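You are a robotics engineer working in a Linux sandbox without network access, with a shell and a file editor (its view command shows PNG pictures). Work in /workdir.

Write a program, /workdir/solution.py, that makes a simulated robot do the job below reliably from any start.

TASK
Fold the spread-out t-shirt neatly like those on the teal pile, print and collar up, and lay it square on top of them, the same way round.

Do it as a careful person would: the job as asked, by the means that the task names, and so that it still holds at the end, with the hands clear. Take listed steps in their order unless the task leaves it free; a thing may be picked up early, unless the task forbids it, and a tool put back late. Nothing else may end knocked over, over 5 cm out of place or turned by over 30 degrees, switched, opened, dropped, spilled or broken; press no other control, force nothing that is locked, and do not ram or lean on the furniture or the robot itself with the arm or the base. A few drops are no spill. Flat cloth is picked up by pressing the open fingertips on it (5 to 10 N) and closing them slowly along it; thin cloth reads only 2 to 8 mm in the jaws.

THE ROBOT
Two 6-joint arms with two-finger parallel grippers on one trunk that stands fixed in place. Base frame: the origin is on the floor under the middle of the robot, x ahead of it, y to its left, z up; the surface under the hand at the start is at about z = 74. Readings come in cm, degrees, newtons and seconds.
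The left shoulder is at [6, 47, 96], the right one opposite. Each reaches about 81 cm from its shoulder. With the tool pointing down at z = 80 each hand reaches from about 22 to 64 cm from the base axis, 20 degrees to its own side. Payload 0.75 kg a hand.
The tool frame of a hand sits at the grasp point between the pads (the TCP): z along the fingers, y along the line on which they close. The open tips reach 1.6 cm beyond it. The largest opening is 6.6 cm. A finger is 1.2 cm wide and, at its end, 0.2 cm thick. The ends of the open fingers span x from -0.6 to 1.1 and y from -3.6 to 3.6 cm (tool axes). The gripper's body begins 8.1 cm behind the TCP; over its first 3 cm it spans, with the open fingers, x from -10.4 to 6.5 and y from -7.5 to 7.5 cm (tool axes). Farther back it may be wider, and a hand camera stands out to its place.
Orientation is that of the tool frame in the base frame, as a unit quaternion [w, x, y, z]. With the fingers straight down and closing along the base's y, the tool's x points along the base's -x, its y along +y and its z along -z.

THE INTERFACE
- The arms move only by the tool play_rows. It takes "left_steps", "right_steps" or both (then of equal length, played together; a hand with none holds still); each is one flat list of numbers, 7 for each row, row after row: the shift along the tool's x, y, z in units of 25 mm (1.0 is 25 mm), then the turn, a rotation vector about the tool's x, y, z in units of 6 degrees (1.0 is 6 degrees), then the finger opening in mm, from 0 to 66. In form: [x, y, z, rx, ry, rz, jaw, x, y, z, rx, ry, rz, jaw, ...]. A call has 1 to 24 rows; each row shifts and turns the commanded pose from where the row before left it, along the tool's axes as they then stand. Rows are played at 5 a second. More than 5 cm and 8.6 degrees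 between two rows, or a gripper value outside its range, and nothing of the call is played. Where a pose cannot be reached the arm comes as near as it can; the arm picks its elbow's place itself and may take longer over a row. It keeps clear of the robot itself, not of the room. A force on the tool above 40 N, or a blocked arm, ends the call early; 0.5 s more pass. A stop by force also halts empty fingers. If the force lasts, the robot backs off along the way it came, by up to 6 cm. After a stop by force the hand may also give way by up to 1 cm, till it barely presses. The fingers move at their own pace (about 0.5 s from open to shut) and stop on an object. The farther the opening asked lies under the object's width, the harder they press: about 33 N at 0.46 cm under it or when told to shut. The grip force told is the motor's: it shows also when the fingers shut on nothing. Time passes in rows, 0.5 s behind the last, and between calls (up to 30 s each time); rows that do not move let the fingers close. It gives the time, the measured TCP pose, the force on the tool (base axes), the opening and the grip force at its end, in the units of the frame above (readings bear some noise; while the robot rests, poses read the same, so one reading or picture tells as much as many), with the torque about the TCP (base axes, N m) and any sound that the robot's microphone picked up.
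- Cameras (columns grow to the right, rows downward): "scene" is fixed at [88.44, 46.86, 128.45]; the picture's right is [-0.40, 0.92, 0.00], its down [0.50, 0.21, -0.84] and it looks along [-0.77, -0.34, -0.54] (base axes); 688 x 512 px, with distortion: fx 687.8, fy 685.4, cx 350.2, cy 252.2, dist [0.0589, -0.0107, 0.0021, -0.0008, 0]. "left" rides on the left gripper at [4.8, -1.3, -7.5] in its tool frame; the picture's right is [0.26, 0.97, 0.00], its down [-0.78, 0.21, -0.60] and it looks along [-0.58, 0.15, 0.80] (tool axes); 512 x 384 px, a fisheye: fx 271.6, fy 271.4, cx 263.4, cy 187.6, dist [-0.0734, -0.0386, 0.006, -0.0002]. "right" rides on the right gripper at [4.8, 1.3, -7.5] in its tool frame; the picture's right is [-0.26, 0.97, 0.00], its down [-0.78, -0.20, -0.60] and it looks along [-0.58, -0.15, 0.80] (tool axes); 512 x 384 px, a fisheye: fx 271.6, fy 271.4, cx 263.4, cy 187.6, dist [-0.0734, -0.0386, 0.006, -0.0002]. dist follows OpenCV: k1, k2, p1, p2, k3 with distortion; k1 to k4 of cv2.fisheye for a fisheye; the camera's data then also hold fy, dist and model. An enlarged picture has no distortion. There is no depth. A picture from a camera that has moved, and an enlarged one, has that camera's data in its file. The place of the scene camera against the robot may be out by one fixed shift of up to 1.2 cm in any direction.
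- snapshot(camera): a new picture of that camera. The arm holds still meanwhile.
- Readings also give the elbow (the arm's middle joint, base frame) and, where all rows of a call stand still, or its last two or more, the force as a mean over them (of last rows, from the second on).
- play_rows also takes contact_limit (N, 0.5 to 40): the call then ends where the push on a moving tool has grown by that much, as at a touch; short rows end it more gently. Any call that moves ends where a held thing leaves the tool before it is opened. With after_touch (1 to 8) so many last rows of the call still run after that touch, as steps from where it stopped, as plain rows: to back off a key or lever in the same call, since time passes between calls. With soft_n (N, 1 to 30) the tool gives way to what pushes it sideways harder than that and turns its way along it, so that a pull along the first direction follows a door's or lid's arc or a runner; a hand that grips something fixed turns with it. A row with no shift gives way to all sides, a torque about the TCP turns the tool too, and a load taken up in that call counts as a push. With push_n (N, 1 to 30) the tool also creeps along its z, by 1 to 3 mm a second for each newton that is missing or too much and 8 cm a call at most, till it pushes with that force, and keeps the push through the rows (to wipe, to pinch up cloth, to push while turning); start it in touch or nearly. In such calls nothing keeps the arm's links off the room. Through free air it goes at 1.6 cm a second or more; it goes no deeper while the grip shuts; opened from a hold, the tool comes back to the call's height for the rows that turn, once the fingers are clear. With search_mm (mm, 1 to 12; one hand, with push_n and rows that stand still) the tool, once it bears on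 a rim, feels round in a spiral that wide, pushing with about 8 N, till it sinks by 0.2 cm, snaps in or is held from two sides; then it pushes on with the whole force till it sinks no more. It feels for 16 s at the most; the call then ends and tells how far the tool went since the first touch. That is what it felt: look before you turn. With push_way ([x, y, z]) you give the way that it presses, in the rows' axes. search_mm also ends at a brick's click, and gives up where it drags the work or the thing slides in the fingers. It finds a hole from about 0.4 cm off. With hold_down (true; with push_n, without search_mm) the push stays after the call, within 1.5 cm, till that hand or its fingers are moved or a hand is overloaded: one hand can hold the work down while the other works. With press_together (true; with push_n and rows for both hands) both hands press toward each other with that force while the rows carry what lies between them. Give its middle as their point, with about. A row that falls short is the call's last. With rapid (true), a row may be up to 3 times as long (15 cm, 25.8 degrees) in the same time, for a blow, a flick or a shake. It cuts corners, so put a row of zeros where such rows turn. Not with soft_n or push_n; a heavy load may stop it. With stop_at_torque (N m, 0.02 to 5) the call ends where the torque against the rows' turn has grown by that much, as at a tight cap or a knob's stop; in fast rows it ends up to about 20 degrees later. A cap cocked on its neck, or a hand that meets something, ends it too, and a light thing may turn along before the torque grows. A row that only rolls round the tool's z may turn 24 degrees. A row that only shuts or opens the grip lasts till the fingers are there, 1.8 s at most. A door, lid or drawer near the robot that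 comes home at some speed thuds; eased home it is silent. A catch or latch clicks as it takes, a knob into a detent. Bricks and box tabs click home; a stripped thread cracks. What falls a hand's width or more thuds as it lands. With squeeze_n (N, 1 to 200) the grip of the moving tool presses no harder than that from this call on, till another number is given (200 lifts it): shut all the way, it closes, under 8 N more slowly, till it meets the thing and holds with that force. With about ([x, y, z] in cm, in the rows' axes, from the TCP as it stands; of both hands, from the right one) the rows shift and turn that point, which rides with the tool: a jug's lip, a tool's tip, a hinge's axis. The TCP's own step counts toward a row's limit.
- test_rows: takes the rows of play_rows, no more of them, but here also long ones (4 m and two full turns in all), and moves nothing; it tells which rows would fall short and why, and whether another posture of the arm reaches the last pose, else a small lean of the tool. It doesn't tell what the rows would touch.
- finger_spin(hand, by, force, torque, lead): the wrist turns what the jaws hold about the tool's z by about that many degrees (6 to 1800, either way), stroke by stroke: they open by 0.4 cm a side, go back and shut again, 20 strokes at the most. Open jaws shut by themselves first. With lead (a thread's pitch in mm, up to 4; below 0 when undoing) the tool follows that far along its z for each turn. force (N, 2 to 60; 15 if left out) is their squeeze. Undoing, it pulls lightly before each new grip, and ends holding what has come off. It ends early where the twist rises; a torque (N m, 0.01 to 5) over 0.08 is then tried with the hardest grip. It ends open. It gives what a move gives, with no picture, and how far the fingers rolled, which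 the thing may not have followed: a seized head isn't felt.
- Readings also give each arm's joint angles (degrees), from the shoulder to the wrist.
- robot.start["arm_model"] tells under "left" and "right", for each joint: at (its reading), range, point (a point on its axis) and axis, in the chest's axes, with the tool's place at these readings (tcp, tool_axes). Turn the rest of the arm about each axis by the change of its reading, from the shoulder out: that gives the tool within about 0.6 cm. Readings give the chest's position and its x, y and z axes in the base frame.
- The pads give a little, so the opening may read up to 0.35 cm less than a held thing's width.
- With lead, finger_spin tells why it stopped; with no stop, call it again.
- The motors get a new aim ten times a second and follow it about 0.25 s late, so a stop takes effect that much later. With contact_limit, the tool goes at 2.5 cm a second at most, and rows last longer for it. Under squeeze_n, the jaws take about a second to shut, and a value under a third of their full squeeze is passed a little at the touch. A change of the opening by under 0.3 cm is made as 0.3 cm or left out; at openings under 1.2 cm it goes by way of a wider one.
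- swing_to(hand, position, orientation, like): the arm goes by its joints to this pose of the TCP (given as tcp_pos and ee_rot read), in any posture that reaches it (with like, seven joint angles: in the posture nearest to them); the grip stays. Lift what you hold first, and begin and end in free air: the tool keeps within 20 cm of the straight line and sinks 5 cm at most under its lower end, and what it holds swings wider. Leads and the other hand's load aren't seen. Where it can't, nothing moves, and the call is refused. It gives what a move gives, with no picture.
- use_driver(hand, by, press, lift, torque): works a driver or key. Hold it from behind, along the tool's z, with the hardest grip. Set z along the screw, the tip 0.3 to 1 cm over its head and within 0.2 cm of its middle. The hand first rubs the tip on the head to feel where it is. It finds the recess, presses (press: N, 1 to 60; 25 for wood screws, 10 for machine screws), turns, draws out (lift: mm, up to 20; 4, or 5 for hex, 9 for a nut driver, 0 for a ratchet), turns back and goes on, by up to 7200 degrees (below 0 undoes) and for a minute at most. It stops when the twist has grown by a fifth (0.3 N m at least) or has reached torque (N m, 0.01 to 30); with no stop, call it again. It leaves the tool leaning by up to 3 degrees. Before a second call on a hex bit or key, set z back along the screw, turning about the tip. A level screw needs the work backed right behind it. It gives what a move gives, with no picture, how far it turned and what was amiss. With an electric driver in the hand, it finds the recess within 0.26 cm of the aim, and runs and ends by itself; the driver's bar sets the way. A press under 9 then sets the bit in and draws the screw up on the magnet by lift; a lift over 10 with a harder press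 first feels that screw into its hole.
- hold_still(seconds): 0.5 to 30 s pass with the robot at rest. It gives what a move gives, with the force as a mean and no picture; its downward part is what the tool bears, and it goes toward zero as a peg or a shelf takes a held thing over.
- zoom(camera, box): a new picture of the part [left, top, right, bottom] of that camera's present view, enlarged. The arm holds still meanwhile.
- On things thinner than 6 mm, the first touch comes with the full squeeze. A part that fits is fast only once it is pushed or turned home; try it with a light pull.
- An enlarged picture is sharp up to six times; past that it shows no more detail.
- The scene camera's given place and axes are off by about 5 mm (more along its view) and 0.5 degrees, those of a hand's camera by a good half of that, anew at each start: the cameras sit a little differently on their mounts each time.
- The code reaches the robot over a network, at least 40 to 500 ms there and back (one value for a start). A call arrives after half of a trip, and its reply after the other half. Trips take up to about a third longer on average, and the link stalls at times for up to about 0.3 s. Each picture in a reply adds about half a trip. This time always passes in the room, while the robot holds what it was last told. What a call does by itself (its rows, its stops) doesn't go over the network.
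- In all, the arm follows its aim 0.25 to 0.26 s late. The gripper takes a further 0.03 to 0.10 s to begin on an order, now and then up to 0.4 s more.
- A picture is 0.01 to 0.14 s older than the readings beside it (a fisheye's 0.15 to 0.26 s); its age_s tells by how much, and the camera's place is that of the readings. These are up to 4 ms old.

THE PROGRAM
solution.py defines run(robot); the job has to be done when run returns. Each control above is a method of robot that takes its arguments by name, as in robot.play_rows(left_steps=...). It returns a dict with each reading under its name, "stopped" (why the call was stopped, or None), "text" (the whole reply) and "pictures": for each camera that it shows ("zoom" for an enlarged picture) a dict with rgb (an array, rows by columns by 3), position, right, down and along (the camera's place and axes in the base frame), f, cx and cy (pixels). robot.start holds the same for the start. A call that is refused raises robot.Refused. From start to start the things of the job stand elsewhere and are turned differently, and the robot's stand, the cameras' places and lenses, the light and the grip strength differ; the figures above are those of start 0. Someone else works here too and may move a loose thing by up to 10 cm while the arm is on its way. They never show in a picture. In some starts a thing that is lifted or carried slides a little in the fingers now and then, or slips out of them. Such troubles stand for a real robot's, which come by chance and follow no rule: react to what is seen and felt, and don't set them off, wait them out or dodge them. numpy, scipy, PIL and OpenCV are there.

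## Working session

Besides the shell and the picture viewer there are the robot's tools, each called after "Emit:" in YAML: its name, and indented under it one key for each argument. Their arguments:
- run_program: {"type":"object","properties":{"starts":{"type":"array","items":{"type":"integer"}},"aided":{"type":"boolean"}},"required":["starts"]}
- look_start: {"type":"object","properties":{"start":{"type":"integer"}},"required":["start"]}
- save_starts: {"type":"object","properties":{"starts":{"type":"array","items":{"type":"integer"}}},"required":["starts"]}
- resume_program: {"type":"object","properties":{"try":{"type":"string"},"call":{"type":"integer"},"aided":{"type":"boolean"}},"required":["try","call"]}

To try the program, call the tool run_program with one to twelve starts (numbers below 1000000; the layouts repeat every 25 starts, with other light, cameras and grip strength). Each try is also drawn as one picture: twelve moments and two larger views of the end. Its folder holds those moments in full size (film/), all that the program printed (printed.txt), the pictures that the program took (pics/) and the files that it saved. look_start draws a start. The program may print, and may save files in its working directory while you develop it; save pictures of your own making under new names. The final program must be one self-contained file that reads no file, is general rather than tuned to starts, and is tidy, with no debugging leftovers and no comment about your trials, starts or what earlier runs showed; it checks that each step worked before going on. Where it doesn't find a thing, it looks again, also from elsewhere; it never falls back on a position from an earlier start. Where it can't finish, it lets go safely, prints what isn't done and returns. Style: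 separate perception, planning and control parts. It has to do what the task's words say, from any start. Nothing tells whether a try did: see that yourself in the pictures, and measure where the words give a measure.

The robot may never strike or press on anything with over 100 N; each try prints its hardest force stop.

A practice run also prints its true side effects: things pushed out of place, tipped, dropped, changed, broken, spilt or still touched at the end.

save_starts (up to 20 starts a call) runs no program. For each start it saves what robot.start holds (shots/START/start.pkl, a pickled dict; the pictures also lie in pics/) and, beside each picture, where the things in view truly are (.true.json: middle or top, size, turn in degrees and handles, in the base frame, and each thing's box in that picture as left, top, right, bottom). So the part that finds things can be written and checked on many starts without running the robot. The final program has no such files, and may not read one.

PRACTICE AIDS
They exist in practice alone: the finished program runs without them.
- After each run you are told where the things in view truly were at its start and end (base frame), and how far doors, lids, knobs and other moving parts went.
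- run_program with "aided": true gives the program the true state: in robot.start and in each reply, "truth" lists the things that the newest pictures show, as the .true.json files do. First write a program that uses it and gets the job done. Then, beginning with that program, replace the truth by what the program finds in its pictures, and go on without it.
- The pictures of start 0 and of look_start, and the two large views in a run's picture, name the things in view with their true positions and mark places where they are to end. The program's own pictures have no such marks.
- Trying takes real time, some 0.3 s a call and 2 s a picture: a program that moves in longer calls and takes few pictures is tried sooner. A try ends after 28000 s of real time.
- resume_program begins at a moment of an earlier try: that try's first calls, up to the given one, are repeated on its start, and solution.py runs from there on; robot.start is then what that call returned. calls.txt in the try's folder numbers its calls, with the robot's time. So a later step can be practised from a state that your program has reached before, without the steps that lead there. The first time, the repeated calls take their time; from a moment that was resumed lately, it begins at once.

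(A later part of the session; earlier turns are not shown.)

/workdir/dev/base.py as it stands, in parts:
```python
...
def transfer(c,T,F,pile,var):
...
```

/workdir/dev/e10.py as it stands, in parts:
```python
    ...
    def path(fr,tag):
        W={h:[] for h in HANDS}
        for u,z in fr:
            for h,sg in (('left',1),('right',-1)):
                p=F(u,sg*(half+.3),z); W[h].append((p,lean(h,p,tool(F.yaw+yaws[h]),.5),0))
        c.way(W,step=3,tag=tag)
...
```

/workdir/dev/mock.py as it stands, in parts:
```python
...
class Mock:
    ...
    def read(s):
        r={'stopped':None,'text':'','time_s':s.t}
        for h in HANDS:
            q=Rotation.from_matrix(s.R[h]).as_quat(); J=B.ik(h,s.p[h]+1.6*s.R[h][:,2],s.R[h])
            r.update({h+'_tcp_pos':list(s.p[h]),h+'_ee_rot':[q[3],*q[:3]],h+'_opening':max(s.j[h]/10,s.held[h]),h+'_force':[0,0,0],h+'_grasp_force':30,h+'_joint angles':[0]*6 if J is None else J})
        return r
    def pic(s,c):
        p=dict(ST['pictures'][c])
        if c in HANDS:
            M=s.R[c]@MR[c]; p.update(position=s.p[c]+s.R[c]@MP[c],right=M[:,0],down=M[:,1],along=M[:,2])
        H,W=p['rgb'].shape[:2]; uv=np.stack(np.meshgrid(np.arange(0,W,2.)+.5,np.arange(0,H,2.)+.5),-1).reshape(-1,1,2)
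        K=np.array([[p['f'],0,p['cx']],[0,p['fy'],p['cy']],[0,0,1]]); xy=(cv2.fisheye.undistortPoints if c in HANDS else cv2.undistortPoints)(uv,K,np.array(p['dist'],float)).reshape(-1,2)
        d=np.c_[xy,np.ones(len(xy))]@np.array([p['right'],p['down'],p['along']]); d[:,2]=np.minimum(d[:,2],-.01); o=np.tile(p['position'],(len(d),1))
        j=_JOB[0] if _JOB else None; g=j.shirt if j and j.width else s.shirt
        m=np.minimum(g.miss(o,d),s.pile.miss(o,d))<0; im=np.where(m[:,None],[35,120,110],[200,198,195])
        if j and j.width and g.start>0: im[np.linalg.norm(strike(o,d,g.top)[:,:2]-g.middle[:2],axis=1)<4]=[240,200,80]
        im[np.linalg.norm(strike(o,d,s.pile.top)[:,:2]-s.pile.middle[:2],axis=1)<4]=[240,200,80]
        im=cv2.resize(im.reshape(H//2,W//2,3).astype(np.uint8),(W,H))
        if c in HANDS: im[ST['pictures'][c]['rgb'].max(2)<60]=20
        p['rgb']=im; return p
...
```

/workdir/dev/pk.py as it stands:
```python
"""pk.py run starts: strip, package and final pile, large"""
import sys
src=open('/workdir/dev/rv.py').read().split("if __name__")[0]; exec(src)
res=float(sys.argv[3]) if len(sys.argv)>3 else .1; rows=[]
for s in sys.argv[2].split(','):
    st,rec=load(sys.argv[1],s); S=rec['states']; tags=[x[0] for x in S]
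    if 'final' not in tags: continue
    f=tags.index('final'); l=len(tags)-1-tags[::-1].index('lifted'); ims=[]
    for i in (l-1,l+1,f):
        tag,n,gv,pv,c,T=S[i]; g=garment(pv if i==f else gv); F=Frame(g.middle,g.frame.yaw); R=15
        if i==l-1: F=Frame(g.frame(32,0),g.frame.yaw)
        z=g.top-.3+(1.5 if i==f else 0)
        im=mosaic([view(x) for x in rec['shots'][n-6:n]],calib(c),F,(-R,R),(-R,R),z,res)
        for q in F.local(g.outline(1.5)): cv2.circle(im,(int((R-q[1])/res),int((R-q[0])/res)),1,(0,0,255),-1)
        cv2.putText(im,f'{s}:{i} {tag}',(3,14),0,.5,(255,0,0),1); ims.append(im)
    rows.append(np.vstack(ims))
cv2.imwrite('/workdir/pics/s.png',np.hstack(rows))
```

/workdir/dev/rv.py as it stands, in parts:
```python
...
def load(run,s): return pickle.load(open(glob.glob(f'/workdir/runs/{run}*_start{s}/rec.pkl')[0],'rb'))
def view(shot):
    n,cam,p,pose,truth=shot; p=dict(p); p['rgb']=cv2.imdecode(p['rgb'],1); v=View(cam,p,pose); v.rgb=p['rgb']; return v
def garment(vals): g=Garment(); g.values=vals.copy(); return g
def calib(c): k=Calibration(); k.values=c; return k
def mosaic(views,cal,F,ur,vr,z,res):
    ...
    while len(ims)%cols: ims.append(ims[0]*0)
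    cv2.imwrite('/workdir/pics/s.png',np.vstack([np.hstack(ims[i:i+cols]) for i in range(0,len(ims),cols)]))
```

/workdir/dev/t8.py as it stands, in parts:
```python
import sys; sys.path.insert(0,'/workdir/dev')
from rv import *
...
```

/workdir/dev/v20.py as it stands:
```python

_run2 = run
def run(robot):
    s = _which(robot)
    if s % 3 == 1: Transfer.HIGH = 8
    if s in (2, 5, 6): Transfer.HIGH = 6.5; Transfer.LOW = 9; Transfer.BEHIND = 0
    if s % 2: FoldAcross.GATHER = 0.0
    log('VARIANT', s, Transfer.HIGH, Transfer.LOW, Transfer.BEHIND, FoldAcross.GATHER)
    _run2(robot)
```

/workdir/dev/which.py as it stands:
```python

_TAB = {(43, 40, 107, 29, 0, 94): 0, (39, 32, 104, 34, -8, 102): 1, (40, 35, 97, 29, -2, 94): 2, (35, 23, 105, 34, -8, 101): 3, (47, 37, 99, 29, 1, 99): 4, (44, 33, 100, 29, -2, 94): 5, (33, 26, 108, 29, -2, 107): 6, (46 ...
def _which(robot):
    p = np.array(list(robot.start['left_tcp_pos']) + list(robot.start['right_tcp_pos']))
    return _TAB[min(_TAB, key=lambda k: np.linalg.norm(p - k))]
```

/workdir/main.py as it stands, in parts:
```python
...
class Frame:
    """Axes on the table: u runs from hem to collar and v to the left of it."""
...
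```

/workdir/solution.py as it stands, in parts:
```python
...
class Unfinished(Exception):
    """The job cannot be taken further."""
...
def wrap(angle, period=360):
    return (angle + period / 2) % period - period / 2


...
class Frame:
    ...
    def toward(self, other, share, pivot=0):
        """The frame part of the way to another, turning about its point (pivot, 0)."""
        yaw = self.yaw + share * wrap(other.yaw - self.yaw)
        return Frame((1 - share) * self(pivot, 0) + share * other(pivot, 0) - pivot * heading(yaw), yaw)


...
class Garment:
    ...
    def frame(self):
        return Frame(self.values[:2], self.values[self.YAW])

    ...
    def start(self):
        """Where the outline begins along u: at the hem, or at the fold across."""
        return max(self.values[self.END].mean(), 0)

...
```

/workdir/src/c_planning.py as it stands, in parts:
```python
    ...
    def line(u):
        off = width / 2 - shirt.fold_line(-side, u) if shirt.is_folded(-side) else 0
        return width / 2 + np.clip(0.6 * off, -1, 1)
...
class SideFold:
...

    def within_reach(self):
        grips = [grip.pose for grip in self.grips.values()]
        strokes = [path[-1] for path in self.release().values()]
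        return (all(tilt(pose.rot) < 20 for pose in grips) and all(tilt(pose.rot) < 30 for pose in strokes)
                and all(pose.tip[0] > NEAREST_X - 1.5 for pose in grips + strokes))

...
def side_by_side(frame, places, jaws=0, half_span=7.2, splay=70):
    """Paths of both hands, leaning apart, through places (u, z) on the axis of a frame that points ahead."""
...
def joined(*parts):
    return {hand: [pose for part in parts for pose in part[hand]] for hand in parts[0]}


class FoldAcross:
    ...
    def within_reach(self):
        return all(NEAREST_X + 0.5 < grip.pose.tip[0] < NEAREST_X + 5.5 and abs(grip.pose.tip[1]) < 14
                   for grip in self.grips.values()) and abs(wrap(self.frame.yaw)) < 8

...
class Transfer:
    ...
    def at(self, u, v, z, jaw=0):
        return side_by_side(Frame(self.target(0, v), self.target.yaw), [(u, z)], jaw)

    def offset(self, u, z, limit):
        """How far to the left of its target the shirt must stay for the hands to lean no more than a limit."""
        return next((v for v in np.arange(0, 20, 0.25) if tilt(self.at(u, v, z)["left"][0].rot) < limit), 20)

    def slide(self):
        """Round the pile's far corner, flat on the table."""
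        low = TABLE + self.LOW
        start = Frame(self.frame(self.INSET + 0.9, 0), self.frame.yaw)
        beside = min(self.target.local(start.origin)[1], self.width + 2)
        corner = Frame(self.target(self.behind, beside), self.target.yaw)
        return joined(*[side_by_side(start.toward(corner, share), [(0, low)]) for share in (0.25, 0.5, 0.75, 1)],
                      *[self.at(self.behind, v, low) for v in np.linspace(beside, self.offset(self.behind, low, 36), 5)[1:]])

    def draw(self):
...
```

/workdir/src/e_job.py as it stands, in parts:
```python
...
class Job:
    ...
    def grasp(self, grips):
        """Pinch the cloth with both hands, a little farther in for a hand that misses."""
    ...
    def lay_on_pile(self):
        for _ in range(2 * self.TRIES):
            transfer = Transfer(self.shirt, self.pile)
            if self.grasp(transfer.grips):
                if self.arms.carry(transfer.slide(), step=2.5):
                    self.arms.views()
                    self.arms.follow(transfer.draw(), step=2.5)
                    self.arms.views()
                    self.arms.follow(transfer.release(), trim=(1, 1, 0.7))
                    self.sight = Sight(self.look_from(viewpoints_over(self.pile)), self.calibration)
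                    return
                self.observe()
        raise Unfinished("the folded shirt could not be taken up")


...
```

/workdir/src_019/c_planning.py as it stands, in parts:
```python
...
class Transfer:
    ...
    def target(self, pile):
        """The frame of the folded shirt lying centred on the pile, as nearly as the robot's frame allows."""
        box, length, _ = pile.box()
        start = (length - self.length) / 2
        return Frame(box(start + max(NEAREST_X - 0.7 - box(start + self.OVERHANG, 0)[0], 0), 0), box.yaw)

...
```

```bash
cd /workdir; sed -i 's/-s.pile.middle\[:2\],axis=1)<4\]/-s.pile.middle[:2]+(2,0),axis=1)<4]/' dev/mock.py; python3 - <<'E'
p='/workdir/src/c_planning.py'; s=open(p).read()
s=s.replace('''        return joined(*[side_by_side(start.toward(corner, share), [(0, low)]) for share in (0.25, 0.5, 0.75, 1)],
                      *[self.at(self.behind, v, low) for v in np.linspace(beside, self.offset(self.behind, low, 36), 5)[1:]])
''','''        out = [side_by_side(start.toward(corner, share), [(0, low)]) for share in (0.25, 0.5, 0.75, 1)]
        across = [self.at(self.behind, v, low) for v in np.linspace(beside, self.offset(self.behind, low, 36), 5)[1:]]
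        return joined(*out, *across)
''')
s=s.replace('''    def slide(self):
        """Round''','''    def within_reach(self):
        return abs(wrap(self.target.yaw - self.frame.yaw)) < 45 and self.offset(self.OVERHANG, self.top + 3, 44) < 1.5

    def slide(self):
        """Round''')
open(p,'w').write(s)
p='/workdir/src/e_job.py'; s=open(p).read()
s=s.replace('''            if self.grasp(transfer.grips):
''','''            if not transfer.within_reach():
                raise Unfinished("the pile lies where both hands cannot bring the shirt onto it")
            if self.grasp(transfer.grips):
''')
open(p,'w').write(s)
E
./mk.sh dev/which.py; cat dev/v20.py >> solution.py; python3 dev/mock.py 2>&1 | grep -vE "call (4[0-9])" | tail -22; grep -A2 -E "lay_on_pile" /tmp/mock/log.txt | tail -24 | cut -c1-170
```

```text
call 39 gap 3.5 low 3.4 [] [29.  0. 77.] [58. -3. 77.]
call 53 gap 0.7 low 11.8 [] [40.  7. 84.] [40. -8. 84.]
call 54 gap 0.7 low 5.4 [] [40.  7. 78.] [40. -7. 78.]
call 55 gap 0.7 low 5.0 [] [41.  7. 77.] [41. -7. 77.]
call 56 gap 0.7 low 6.8 [] [41.  7. 79.] [41. -8. 79.]
call 57 gap 0.7 low 3.2 [] [52. -5. 78.] [ 53. -20.  78.]
call 58 gap 3.0 low 5.1 [] [ 28. -15.  82.] [ 28. -30.  83.]
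call 59 gap 3.0 low 11.5 [] [ 28. -15.  82.] [ 28. -30.  82.]
The shirt is folded and lies on the pile.
time 158.9 calls 61
call 54 gap 0.7 low 11.8 [] [40.  7. 84.] [40. -8. 84.]
call 55 gap 0.6 low 5.4 [] [40.  7. 77.] [40. -8. 78.]
call 56 gap 0.6 low 5.0 [] [41.  7. 77.] [41. -8. 77.]
call 57 gap 0.6 low 6.8 [] [41.  7. 79.] [41. -8. 79.]
call 58 gap 0.6 low 2.9 [] [48. -8. 78.] [ 48. -24.  78.]
The shirt is folded and lies on the pile.
time 160.0 calls 62
--
[126 t=141.5 real=32] pinch<grasp<lay_on_pile rows=1 
    l p=[41.2  7.1 77.3] dp=[0. 0. 0.] tilt=10 F=[0 0 0] op=0.3 g=30 q=[-45, 42, 78, -8, 52, -110]
    r p=[41.2 -7.3 77.3] dp=[ 0. -0.  0.] tilt=10 F=[0 0 0] op=0.3 g=30 q=[45, 42, 78, 8, 52, 110]
--
[127 t=144.4 real=32] carry<lay_on_pile<run rows=12 
    l p=[48.5 -9.  76.3] dp=[-0.  0. -0.] tilt=35 F=[0 0 0] op=0.3 g=30 q=[-50, 64, 44, -12, 36, -111]
    r p=[ 48.5 -23.4  76.3] dp=[ 0. -0.  0.] tilt=10 F=[0 0 0] op=0.3 g=30 q=[25, 37, 89, 12, 48, 87]
--
[131 t=148.1 real=33] lay_on_pile<run rows=16 
    l p=[ 24.3 -20.3  80.9] dp=[ 0.  0. -0.] tilt=29 F=[0 0 0] op=0.3 g=30 q=[-73, 64, 32, -3, 54, -142]
    r p=[ 24.3 -34.7  80.9] dp=[ 0. -0.  0.] tilt=10 F=[0 0 0] op=0.3 g=30 q=[25, -6, 150, 16, 32, 80]
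--
[135 t=149.4 real=33] lay_on_pile<run rows=4 
    l p=[ 24.3 -20.3  80.6] dp=[ 0.  0. -0.] tilt=29 F=[0 0 0] op=2.8 g=30 q=[-73, 64, 33, -3, 53, -142]
    r p=[ 24.3 -34.7  80.6] dp=[ 0. -0.  0.] tilt=10 F=[0 0 0] op=2.8 g=30 q=[25, -5, 150, 17, 31, 80]
--
[136 t=154.7 real=33] travel<look_from<lay_on_pile rows=24 
    l p=[ 28.  22. 110.] dp=[ 0. -0. -0.] tilt=0 F=[0 0 0] op=6.6 g=30 q=[-48, -4, 84, 0, 100, -48]
    r p=[ 33.1 -34.5 106. ] dp=[ 0. -0. -0.] tilt=0 F=[0 0 0] op=6.6 g=30 q=[24, -11, 99, 0, 91, -55]
--
[140 t=160.0 real=33] travel<look_from<lay_on_pile rows=24 
    l p=[ 28.  22. 110.] dp=[ 0. -0. -0.] tilt=0 F=[0 0 0] op=6.6 g=30 q=[-48, -4, 84, 0, 100, -48]
    r p=[ 33.1 -20.5 106. ] dp=[ 0. -0. -0.] tilt=0 F=[0 0 0] op=6.6 g=30 q=[44, 3, 82, 0, 93, 124]
```

```bash
cd /workdir; cat > dev/t9.py <<'E'
import sys; sys.path.insert(0,'/workdir/dev')
from rv import *
ims=[]
for s in (0,3):
    st,rec=load('019',s); tag,n,gv,pv,c,T=rec['states'][0]
    im=mosaic([view(x) for x in rec['shots'][3:n]],calib(c),Frame((0,0),0),(10,100),(-60,60),74,.2)
    for x in range(20,100,10): cv2.putText(im,str(x),(2,int((100-x)/.2)),0,.4,(0,0,255),1); cv2.line(im,(20,int((100-x)/.2)),(40,int((100-x)/.2)),(0,0,255))
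    ims.append(im)
st,rec=load('019',3); tag,n,gv,pv,c,T=rec['states'][0]; g=garment(pv)
im=mosaic([view(x) for x in rec['shots'][3:n]],calib(c),Frame(g.middle,0),(-15,15),(-15,15),78,30/450)
cv2.imwrite('/workdir/pics/s.png',np.hstack(ims+[im[:450]]))
E
python3 dev/t9.py
```

```text
(no output)
```

View /workdir/pics/s.png

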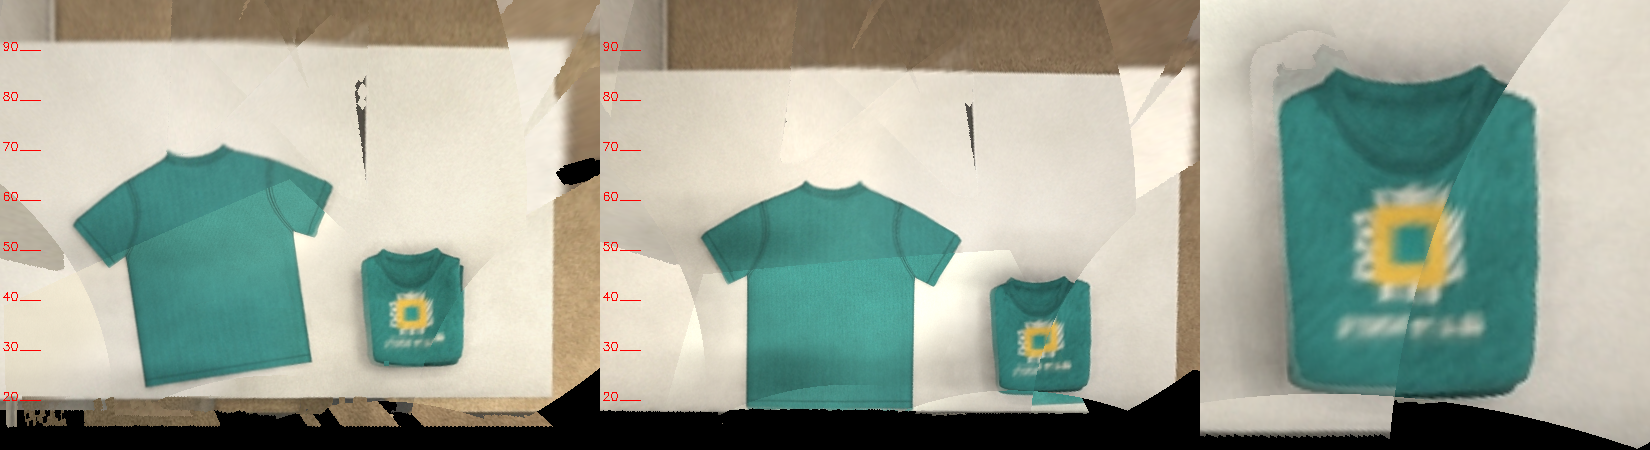

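Emit:
run_program:
  starts: [0,1,2,3,4,5,6,7,8,9,10,11]
  aided: true

```text
start 0: the program ran to its end; ended at 204 s after 142 calls; force stops 0; side effects: none; picture: runs/020_start0/film.png
truly, at the start (base frame, cm): spread teal t-shirt middle [47.7, 17.6, 74.2], its own corners (two of the hem, then the upper outer ends) [[27.3, -2.3, 74.2], [22.4, 30.6, 74.2], [55.3, 44.2, 74.3], [62.8, -5.7, 74.3]], the middle of its top edge [67.8, 20.6, 74.2], 100% lying open; folded teal t-shirt middle [38.1, -22.5, 77.1], turned -89.0 degrees; folded teal t-shirt middle [38.0, -23.3, 75.0], turned -91.0 degrees
truly, at the end (base frame, cm): spread teal t-shirt middle [36.0, -22.4, 78.8], its own corners (two of the hem, then the upper outer ends) [[42.6, -20.7, 79.1], [42.1, -25.7, 79.1], [40.7, -17.8, 80.1], [40.1, -22.3, 79.7]], the middle of its top edge [47.4, -21.8, 76.2], 30% lying open; folded teal t-shirt middle [32.3, -26.9, 77.1], turned -84.0 degrees; folded teal t-shirt middle [37.0, -23.9, 75.0], turned -90.0 degrees
The shirt is folded and lies on the pile.

start 1: the program ran to its end; ended at 201 s after 142 calls; force stops 0; side effects: none; picture: runs/020_start1/film.png
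truly, at the start (base frame, cm): spread teal t-shirt middle [44.8, 14.3, 74.2], its own corners (two of the hem, then the upper outer ends) [[22.1, -2.9, 74.2], [21.2, 30.4, 74.2], [55.6, 39.8, 74.3], [57.0, -10.6, 74.3]], the middle of its top edge [65.1, 14.8, 74.2], 100% lying open; folded teal t-shirt middle [33.1, -27.5, 77.1], turned -89.0 degrees; folded teal t-shirt middle [33.0, -28.3, 75.0], turned -91.0 degrees
truly, at the end (base frame, cm): spread teal t-shirt middle [32.8, -27.3, 79.4], its own corners (two of the hem, then the upper outer ends) [[40.3, -25.3, 79.1], [39.3, -30.5, 79.2], [38.5, -24.1, 79.2], [35.6, -23.7, 79.6]], the middle of its top edge [45.1, -27.2, 77.7], 31% lying open; folded teal t-shirt middle [32.9, -27.6, 77.1], turned -89.0 degrees; folded teal t-shirt middle [33.0, -28.3, 75.0], turned -91.0 degrees
The shirt is folded and lies on the pile.

start 2: the program ran to its end; ended at 183 s after 142 calls; force stops 0; side effects: none; picture: runs/020_start2/film.png
truly, at the start (base frame, cm): spread teal t-shirt middle [49.1, 15.5, 74.2], its own corners (two of the hem, then the upper outer ends) [[29.5, -5.2, 74.2], [23.2, 27.5, 74.2], [55.7, 42.4, 74.3], [65.1, -7.1, 74.3]], the middle of its top edge [69.0, 19.3, 74.2], 100% lying open; folded teal t-shirt middle [33.1, -27.5, 77.1], turned -89.0 degrees; folded teal t-shirt middle [33.0, -28.3, 75.0], turned -91.0 degrees
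truly, at the end (base frame, cm): spread teal t-shirt middle [31.8, -27.5, 79.5], its own corners (two of the hem, then the upper outer ends) [[38.4, -24.2, 79.0], [38.6, -31.1, 79.4], [35.2, -23.8, 81.4], [34.8, -26.6, 79.5]], the middle of its top edge [43.7, -27.4, 78.3], 29% lying open; folded teal t-shirt middle [32.6, -27.7, 77.1], turned -90.0 degrees; folded teal t-shirt middle [32.9, -28.4, 75.0], turned -92.0 degrees
The shirt is folded and lies on the pile.

start 3: the program ran to its end; ended at 190 s after 143 calls; force stops 0; side effects: none; picture: runs/020_start3/film.png
truly, at the start (base frame, cm): spread teal t-shirt middle [41.2, 14.2, 74.2], its own corners (two of the hem, then the upper outer ends) [[17.9, -2.3, 74.2], [18.2, 31.0, 74.2], [52.9, 39.3, 74.3], [52.5, -11.1, 74.3]], the middle of its top edge [61.5, 14.1, 74.2], 100% lying open; folded teal t-shirt middle [33.1, -27.5, 77.1], turned -89.0 degrees; folded teal t-shirt middle [33.0, -28.3, 75.0], turned -91.0 degrees
truly, at the end (base frame, cm): spread teal t-shirt middle [31.7, -27.4, 79.2], its own corners (two of the hem, then the upper outer ends) [[38.9, -24.9, 79.2], [36.9, -29.4, 79.0], [39.1, -26.0, 79.1], [32.0, -26.6, 79.1]], the middle of its top edge [43.2, -26.7, 76.2], 30% lying open; folded teal t-shirt middle [29.3, -30.1, 77.1], turned -88.0 degrees; folded teal t-shirt middle [32.7, -28.5, 75.0], turned -91.0 degrees
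The shirt is folded and lies on the pile.

start 4: the program ran to its end; ended at 184 s after 142 calls; force stops 0; side effects: none; picture: runs/020_start4/film.png
truly, at the start (base frame, cm): spread teal t-shirt middle [49.2, 20.3, 74.2], its own corners (two of the hem, then the upper outer ends) [[29.4, -0.2, 74.2], [23.5, 32.6, 74.2], [56.0, 47.2, 74.3], [65.0, -2.5, 74.3]], the middle of its top edge [69.2, 23.9, 74.2], 100% lying open; folded teal t-shirt middle [38.1, -22.5, 77.1], turned -89.0 degrees; folded teal t-shirt middle [38.0, -23.3, 75.0], turned -91.0 degrees
truly, at the end (base frame, cm): spread teal t-shirt middle [36.4, -22.0, 79.4], its own corners (two of the hem, then the upper outer ends) [[42.2, -21.1, 79.0], [42.9, -24.6, 79.0], [39.6, -16.5, 80.7], [42.3, -17.8, 79.1]], the middle of its top edge [48.7, -22.1, 78.3], 29% lying open; folded teal t-shirt middle [38.1, -22.5, 77.1], turned -89.0 degrees; folded teal t-shirt middle [38.0, -23.3, 75.0], turned -91.0 degrees
The shirt is folded and lies on the pile.

start 5: the program ran to its end; ended at 209 s after 142 calls; force stops 0; side effects: none; picture: runs/020_start5/film.png
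truly, at the start (base frame, cm): spread teal t-shirt middle [44.2, 15.2, 74.2], its own corners (two of the hem, then the upper outer ends) [[20.1, 0.0, 74.2], [22.1, 33.2, 74.2], [57.2, 39.6, 74.3], [54.1, -10.7, 74.3]], the middle of its top edge [64.5, 13.9, 74.2], 100% lying open; folded teal t-shirt middle [33.1, -27.5, 77.1], turned -89.0 degrees; folded teal t-shirt middle [33.0, -28.3, 75.0], turned -91.0 degrees
truly, at the end (base frame, cm): spread teal t-shirt middle [32.4, -28.0, 79.3], its own corners (two of the hem, then the upper outer ends) [[38.0, -26.5, 78.9], [37.5, -33.0, 79.1], [37.7, -25.5, 80.5], [38.0, -29.2, 78.9]], the middle of its top edge [44.9, -28.7, 77.8], 32% lying open; folded teal t-shirt middle [33.0, -27.5, 77.1], turned -89.0 degrees; folded teal t-shirt middle [33.0, -28.3, 75.0], turned -91.0 degrees
The shirt is folded and lies on the pile.

start 6: the program ran to its end; ended at 197 s after 142 calls; force stops 0; side effects: none; picture: runs/020_start6/film.png
truly, at the start (base frame, cm): spread teal t-shirt middle [49.4, 21.9, 74.2], its own corners (two of the hem, then the upper outer ends) [[24.5, 8.1, 74.2], [28.4, 41.2, 74.2], [63.8, 45.7, 74.3], [57.8, -4.5, 74.3]], the middle of its top edge [69.5, 19.6, 74.2], 100% lying open; folded teal t-shirt middle [38.1, -22.5, 77.1], turned -89.0 degrees; folded teal t-shirt middle [38.0, -23.3, 75.0], turned -91.0 degrees
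truly, at the end (base frame, cm): spread teal t-shirt middle [35.9, -22.6, 79.3], its own corners (two of the hem, then the upper outer ends) [[42.2, -19.9, 79.1], [42.8, -26.5, 79.0], [41.1, -19.3, 79.3], [41.2, -14.6, 78.9]], the middle of its top edge [48.2, -22.7, 78.3], 30% lying open; folded teal t-shirt middle [37.9, -22.5, 77.1], turned -89.0 degrees; folded teal t-shirt middle [38.0, -23.3, 75.0], turned -91.0 degrees
The shirt is folded and lies on the pile.

start 7: the program ran to its end; ended at 176 s after 143 calls; force stops 0; side effects: none; picture: runs/020_start7/film.png
truly, at the start (base frame, cm): spread teal t-shirt middle [42.5, 13.4, 74.2], its own corners (two of the hem, then the upper outer ends) [[19.0, -2.7, 74.2], [19.8, 30.6, 74.2], [54.6, 38.3, 74.3], [53.4, -12.1, 74.3]], the middle of its top edge [62.8, 12.9, 74.2], 100% lying open; folded teal t-shirt middle [33.1, -27.5, 77.1], turned -89.0 degrees; folded teal t-shirt middle [33.0, -28.3, 75.0], turned -91.0 degrees
truly, at the end (base frame, cm): spread teal t-shirt middle [31.8, -27.6, 79.4], its own corners (two of the hem, then the upper outer ends) [[36.8, -25.4, 79.0], [37.5, -29.8, 79.1], [36.9, -22.0, 79.7], [35.7, -28.5, 79.1]], the middle of its top edge [44.8, -27.3, 78.3], 32% lying open; folded teal t-shirt middle [33.1, -27.5, 77.1], turned -89.0 degrees; folded teal t-shirt middle [33.0, -28.3, 75.0], turned -91.0 degrees
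The shirt is folded and lies on the pile.

start 8: the program ran to its end; ended at 240 s after 142 calls; force stops 0; side effects: ts pile is still touched; picture: runs/020_start8/film.png
truly, at the start (base frame, cm): spread teal t-shirt middle [45.2, 12.0, 74.2], its own corners (two of the hem, then the upper outer ends) [[21.8, -4.3, 74.2], [22.3, 29.0, 74.2], [57.0, 37.1, 74.3], [56.3, -13.4, 74.3]], the middle of its top edge [65.5, 11.7, 74.2], 100% lying open; folded teal t-shirt middle [33.1, -27.5, 77.1], turned -89.0 degrees; folded teal t-shirt middle [33.0, -28.3, 75.0], turned -91.0 degrees
truly, at the end (base frame, cm): spread teal t-shirt middle [32.6, -26.3, 78.9], its own corners (two of the hem, then the upper outer ends) [[40.1, -24.7, 78.9], [39.5, -29.7, 79.2], [38.7, -23.3, 79.5], [34.2, -24.8, 78.8]], the middle of its top edge [43.1, -26.5, 75.4], 28% lying open; folded teal t-shirt middle [28.7, -29.9, 77.1], turned -91.0 degrees; folded teal t-shirt middle [32.1, -28.9, 75.0], turned -90.0 degrees
The shirt is folded and lies on the pile.

start 9: the program ran to its end; ended at 196 s after 127 calls; force stops 0; side effects: none; picture: runs/020_start9/film.png
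truly, at the start (base frame, cm): spread teal t-shirt middle [49.1, 20.3, 74.2], its own corners (two of the hem, then the upper outer ends) [[28.2, 0.9, 74.2], [24.1, 33.9, 74.2], [57.4, 46.7, 74.3], [63.6, -3.3, 74.3]], the middle of its top edge [69.2, 22.8, 74.2], 100% lying open; folded teal t-shirt middle [38.1, -22.5, 77.1], turned -89.0 degrees; folded teal t-shirt middle [38.0, -23.3, 75.0], turned -91.0 degrees
truly, at the end (base frame, cm): spread teal t-shirt middle [49.1, 0.3, 75.3], its own corners (two of the hem, then the upper outer ends) [[54.4, 0.8, 74.9], [54.1, -3.4, 74.9], [55.9, 4.1, 75.7], [53.7, 0.1, 74.9]], the middle of its top edge [61.8, -1.4, 74.2], 31% lying open; folded teal t-shirt middle [35.6, -21.8, 77.1], turned -61.0 degrees; folded teal t-shirt middle [37.3, -22.2, 75.0], turned -81.0 degrees
Stopped: the controller broke the call off; the robot may have moved. Not done: lay it on the pile.

start 10: the program ran to its end; ended at 257 s after 143 calls; force stops 0; side effects: none; picture: runs/020_start10/film.png
truly, at the start (base frame, cm): spread teal t-shirt middle [43.5, 16.8, 74.2], its own corners (two of the hem, then the upper outer ends) [[18.9, 2.4, 74.2], [22.0, 35.6, 74.2], [57.3, 40.9, 74.3], [52.6, -9.4, 74.3]], the middle of its top edge [63.7, 14.9, 74.2], 100% lying open; folded teal t-shirt middle [33.1, -27.5, 77.1], turned -89.0 degrees; folded teal t-shirt middle [33.0, -28.3, 75.0], turned -91.0 degrees
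truly, at the end (base frame, cm): spread teal t-shirt middle [32.5, -27.5, 79.3], its own corners (two of the hem, then the upper outer ends) [[39.4, -25.2, 79.1], [38.5, -31.4, 79.3], [37.5, -25.6, 79.1], [34.2, -25.8, 78.7]], the middle of its top edge [44.5, -27.9, 78.3], 32% lying open; folded teal t-shirt middle [33.1, -27.5, 77.1], turned -88.0 degrees; folded teal t-shirt middle [33.0, -28.3, 75.0], turned -91.0 degrees
The shirt is folded and lies on the pile.

start 11: the program ran to its end; ended at 191 s after 142 calls; force stops 0; side effects: none; picture: runs/020_start11/film.png
truly, at the start (base frame, cm): spread teal t-shirt middle [43.7, 13.2, 74.2], its own corners (two of the hem, then the upper outer ends) [[21.4, -4.6, 74.2], [19.7, 28.7, 74.2], [53.9, 39.0, 74.3], [56.4, -11.4, 74.3]], the middle of its top edge [64.0, 14.3, 74.2], 100% lying open; folded teal t-shirt middle [33.1, -27.5, 77.1], turned -89.0 degrees; folded teal t-shirt middle [33.0, -28.3, 75.0], turned -91.0 degrees
truly, at the end (base frame, cm): spread teal t-shirt middle [31.8, -27.7, 79.3], its own corners (two of the hem, then the upper outer ends) [[39.0, -26.4, 79.1], [38.2, -32.1, 79.1], [37.8, -25.1, 79.7], [32.9, -26.1, 79.3]], the middle of its top edge [43.0, -28.6, 76.3], 30% lying open; folded teal t-shirt middle [30.6, -28.5, 77.1], turned -93.0 degrees; folded teal t-shirt middle [32.6, -28.4, 75.0], turned -91.0 degrees
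The shirt is folded and lies on the pile.
```

```bash
cd /workdir; for s in 0 1 2 3 4 5 6 7 8 9 10 11; do grep -E "VARIANT|ONPILE|>>" runs/020_start$s/log.txt | cut -c1-230; grep -m1 PARCEL runs/020_start$s/log.txt; done; tail -22 runs/020_start9/log.txt | cut -c1-200; tail -3 runs/020_start9/calls.txt; python3 dev/pk.py 020 1,4,7,10,2,5,6,11 0.09
```

```text
VARIANT 0 4.5 2.3 3.5 0.6
   ONPILE centre [4.2 4.1] corners [[-5.8, -5.3, 79.5], [-4.8, 13.6, 78.6], [15.2, -5.3, 78.5], [15.9, 12.1, 76.9]] neck [15.6  3.5] top 81.5 open 0.3 pile [32.3, -26.9, 77.1] -84.0
   PARCEL at [40.   0.8] yaw -1.8 L=24.0 W=20.1 out=0.8 print=60
VARIANT 1 8 2.3 3.5 0.0
   ONPILE centre [-0.1  0.3] corners [[-10.0, 8.5, 80.3], [-9.4, -9.7, 79.6], [10.7, 9.6, 79.4], [11.5, -9.8, 78.8]] neck [12.2  0.2] top 82.0 open 0.31 pile [32.9, -27.6, 77.1] -89.0
   PARCEL at [38.9 -1.4] yaw -0.4 L=23.0 W=19.2 out=1.5 print=57
VARIANT 2 6.5 9 0 0.6
   ONPILE centre [-0.8  0.2] corners [[-10.5, 7.8, 80.7], [-9.9, -9.6, 79.9], [10.0, 9.4, 78.9], [10.9, -9.0, 79.3]] neck [11.1  0.3] top 82.0 open 0.29 pile [32.6, -27.7, 77.1] -90.0
   PARCEL at [40. -2.] yaw -1.4 L=22.5 W=18.1 out=1.1 print=68
VARIANT 3 4.5 2.3 3.5 0.0
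   ONPILE centre [2.5 2.6] corners [[-7.1, -6.6, 80.7], [-6.6, 11.9, 79.2], [13.3, 12.0, 77.4], [13.8, -7.8, 78.9]] neck [14.   2.9] top 81.8 open 0.3 pile [29.3, -30.1, 77.1] -88.0
   PARCEL at [39.6 -1.1] yaw -1.5 L=23.5 W=19.1 out=0.7 print=57
VARIANT 4 8 2.3 3.5 0.6
   ONPILE centre [-1.7  0.5] corners [[-11.6, 8.6, 79.6], [-11.1, -9.1, 78.7], [9.0, 10.2, 78.9], [10.8, -8.1, 78.8]] neck [10.6  0.2] top 81.4 open 0.29 pile [38.1, -22.5, 77.1] -89.0
   PARCEL at [41.5  4.2] yaw -0.0 L=23.4 W=17.7 out=0.8 print=67
VARIANT 5 6.5 9 0 0.0
   ONPILE centre [-0.6 -0.5] corners [[-10.9, -9.4, 80.4], [-9.4, 9.9, 79.4], [10.5, -11.1, 79.1], [12.1, 8.1, 78.9]] neck [11.9 -1.4] top 81.5 open 0.32 pile [33.0, -27.5, 77.1] -89.0
   PARCEL at [42.4  1.8] yaw -6.7 L=24.3 W=18.6 out=1.6 print=63
VARIANT 6 6.5 9 0 0.6
   ONPILE centre [-2.  -0.1] corners [[-11.8, -10.1, 79.1], [-11.7, 8.5, 79.9], [9.3, 8.9, 79.3], [9.4, -10.2, 78.9]] neck [10.3 -0.4] top 81.7 open 0.3 pile [37.9, -22.5, 77.1] -89.0
   PARCEL at [40.1  0.6] yaw -4.0 L=24.0 W=19.1 out=1.4 print=61
VARIANT 7 8 2.3 3.5 0.0
   ONPILE centre [-1.3 -0.1] corners [[-11.7, 7.3, 80.1], [-10.6, -9.9, 81.0], [9.0, 10.9, 78.3], [11.9, -7.8, 79.1]] neck [11.7 -0. ] top 81.8 open 0.32 pile [33.1, -27.5, 77.1] -89.0
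   PARCEL at [41.8  3.5] yaw -0.6 L=24.2 W=19.1 out=0.9 print=54
VARIANT 8 4.5 2.3 3.5 0.6
   ONPILE centre [3.8 3.7] corners [[-6.4, 11.4, 77.3], [-5.8, -5.7, 80.4], [13.1, 13.9, 75.8], [15.3, -5.1, 78.9]] neck [14.3  3.7] top 81.1 open 0.28 pile [28.7, -29.9, 77.1] -91.0
   PARCEL at [40.2  0.5] yaw 2.3 L=23.1 W=18.7 out=1.0 print=61
VARIANT 9 4.5 2.3 3.5 0.0
   PARCEL at [39.4  1.9] yaw 1.2 L=24.2 W=19.2 out=1.7 print=62
VARIANT 10 8 2.3 3.5 0.6
   ONPILE centre [-0.6  0. ] corners [[-10.4, -9.3, 79.5], [-9.6, 9.7, 80.0], [10.1, -11.0, 78.5], [10.2, 9.9, 79.0]] neck [11.4 -0.8] top 81.6 open 0.32 pile [33.1, -27.5, 77.1] -88.0
   PARCEL at [41.9 -3.6] yaw 4.5 L=23.2 W=19.6 out=1.7 print=67
VARIANT 11 4.5 2.3 3.5 0.0
   ONPILE centre [1.2 0.9] corners [[-8.7, 9.1, 79.8], [-8.6, -8.8, 79.5], [11.8, 10.3, 78.7], [12.6, -9.6, 78.6]] neck [12.4  0.5] top 81.7 open 0.3 pile [30.6, -28.5, 77.1] -93.0
   PARCEL at [39.6 -2.3] yaw -2.2 L=23.4 W=18.4 out=1.8 print=61
[118 t=181.0 real=976] travel<hover<approach rows=14 
    l p=[40.2 13.4 85.7] dp=[-0.2  0.3 -0.6] tilt=11 F=[-3.  3.  0.] op=5.64 g=0.1 q=[40, 26, 0, 88, 9, 58, 108]
    r p=[40.7 -9.3 86. ] dp=[-0.1 -0.  -0.3] tilt=9 F=[-0. -0.  2.] op=5.48 g=0.1 q=[45, 32, 0, 78, 6, 61, 107]
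[119 t=182.3 real=977] hover<approach<grasp rows=3 
    l p=[40.4  9.4 81.6] dp=[-0.1  0.3 -0.7] tilt=10 F=[-2.  2.  1.] op=5.64 g=0.1 q=[43, 35, 0, 82, 9, 55, 111]
    r p=[40.3 -5.7 81.5] dp=[-0.4 -0.4 -0.8] tilt=9 F=[-4. -4.  1.] op=5.48 g=0.1 q=[48, 41, 0, 72, 5, 59, 110]
   agreement 0.96
[123 t=184.9 real=988] press<pinch<grasp rows=3 
    l p=[40.7  9.  75.8] dp=[ 0.3 -0.1 -0.1] tilt=11 F=[ 1. -0.  2.] op=5.64 g=0.0 q=[44, 41, 0, 83, 10, 47, 110]
    r p=[40.8 -5.2 75.8] dp=[ 0.1  0.1 -0.1] tilt=9 F=[0. 0. 1.] op=5.48 g=0.0 q=[48, 47, 0, 72, 6, 52, 109]
[124 t=188.5 real=1102] press<pinch<grasp rows=14 
    l p=[41.1  8.6 74.6] dp=[ 0.1 -0.6 -0.9] tilt=11 F=[-4.  2.  8.] op=0.66 g=26.9 q=[44, 43, 0, 81, 10, 46, 109]
    r p=[41.4 -4.7 74.9] dp=[-0.2  0.7 -0.7] tilt=10 F=[-3. -3.  9.] op=0.66 g=23.2 q=[48, 49, 0, 70, 6, 51, 108]
[125 t=189.5 real=1158] pinch<grasp<lay_on_pile rows=1 
    l p=[40.7  9.1 75.5] dp=[-0.6 -0.  -1.8] tilt=10 F=[ 3. -5. -1.] op=0.63 g=27.3 q=[43, 42, 0, 81, 10, 49, 109]
    r p=[40.7 -5.3 75.3] dp=[-0.9 -0.1 -2. ] tilt=8 F=[-0.  4. -1.] op=0.63 g=23.4 q=[48, 49, 0, 70, 6, 54, 108]
[126 t=196.1 real=1983] let_go<run rows=7 
    l p=[40.3  9.4 79.6] dp=[-0.4  0.2 -1.9] tilt=9 F=[-0. -0. -2.] op=4.03 g=0.1 q=[43, 39, 0, 79, 9, 57, 111]
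    r p=[39.4 -4.9 78.7] dp=[-1.4  0.4 -2.5] tilt=6 F=[ 0. -0. -2.] op=4.03 g=0.1 q=[49, 46, 0, 68, 6, 61, 110]
STATE end shots=69 pose=[18.5  0.6  1.7] size=0.999 h=2.3 folds=[10.5 10.   9.1  9.  20.9 20.9] sup=1.00/1.00 miss=-8.1..1.7 pile=[ 38.  -23.3] 2.2
   PARCEL at [39.4  1.9] yaw 1.2 L=24.2 W=19.2 out=1.7 print=62
   TRUE [[35.9, -0.9], [35.5, -5.0], [37.5, 2.4], [35.2, -1.5], [43.2, -3.3]] top 78.0
124 188.5 s play_rows
125 189.5 s play_rows
126 196.1 s play_rows
```

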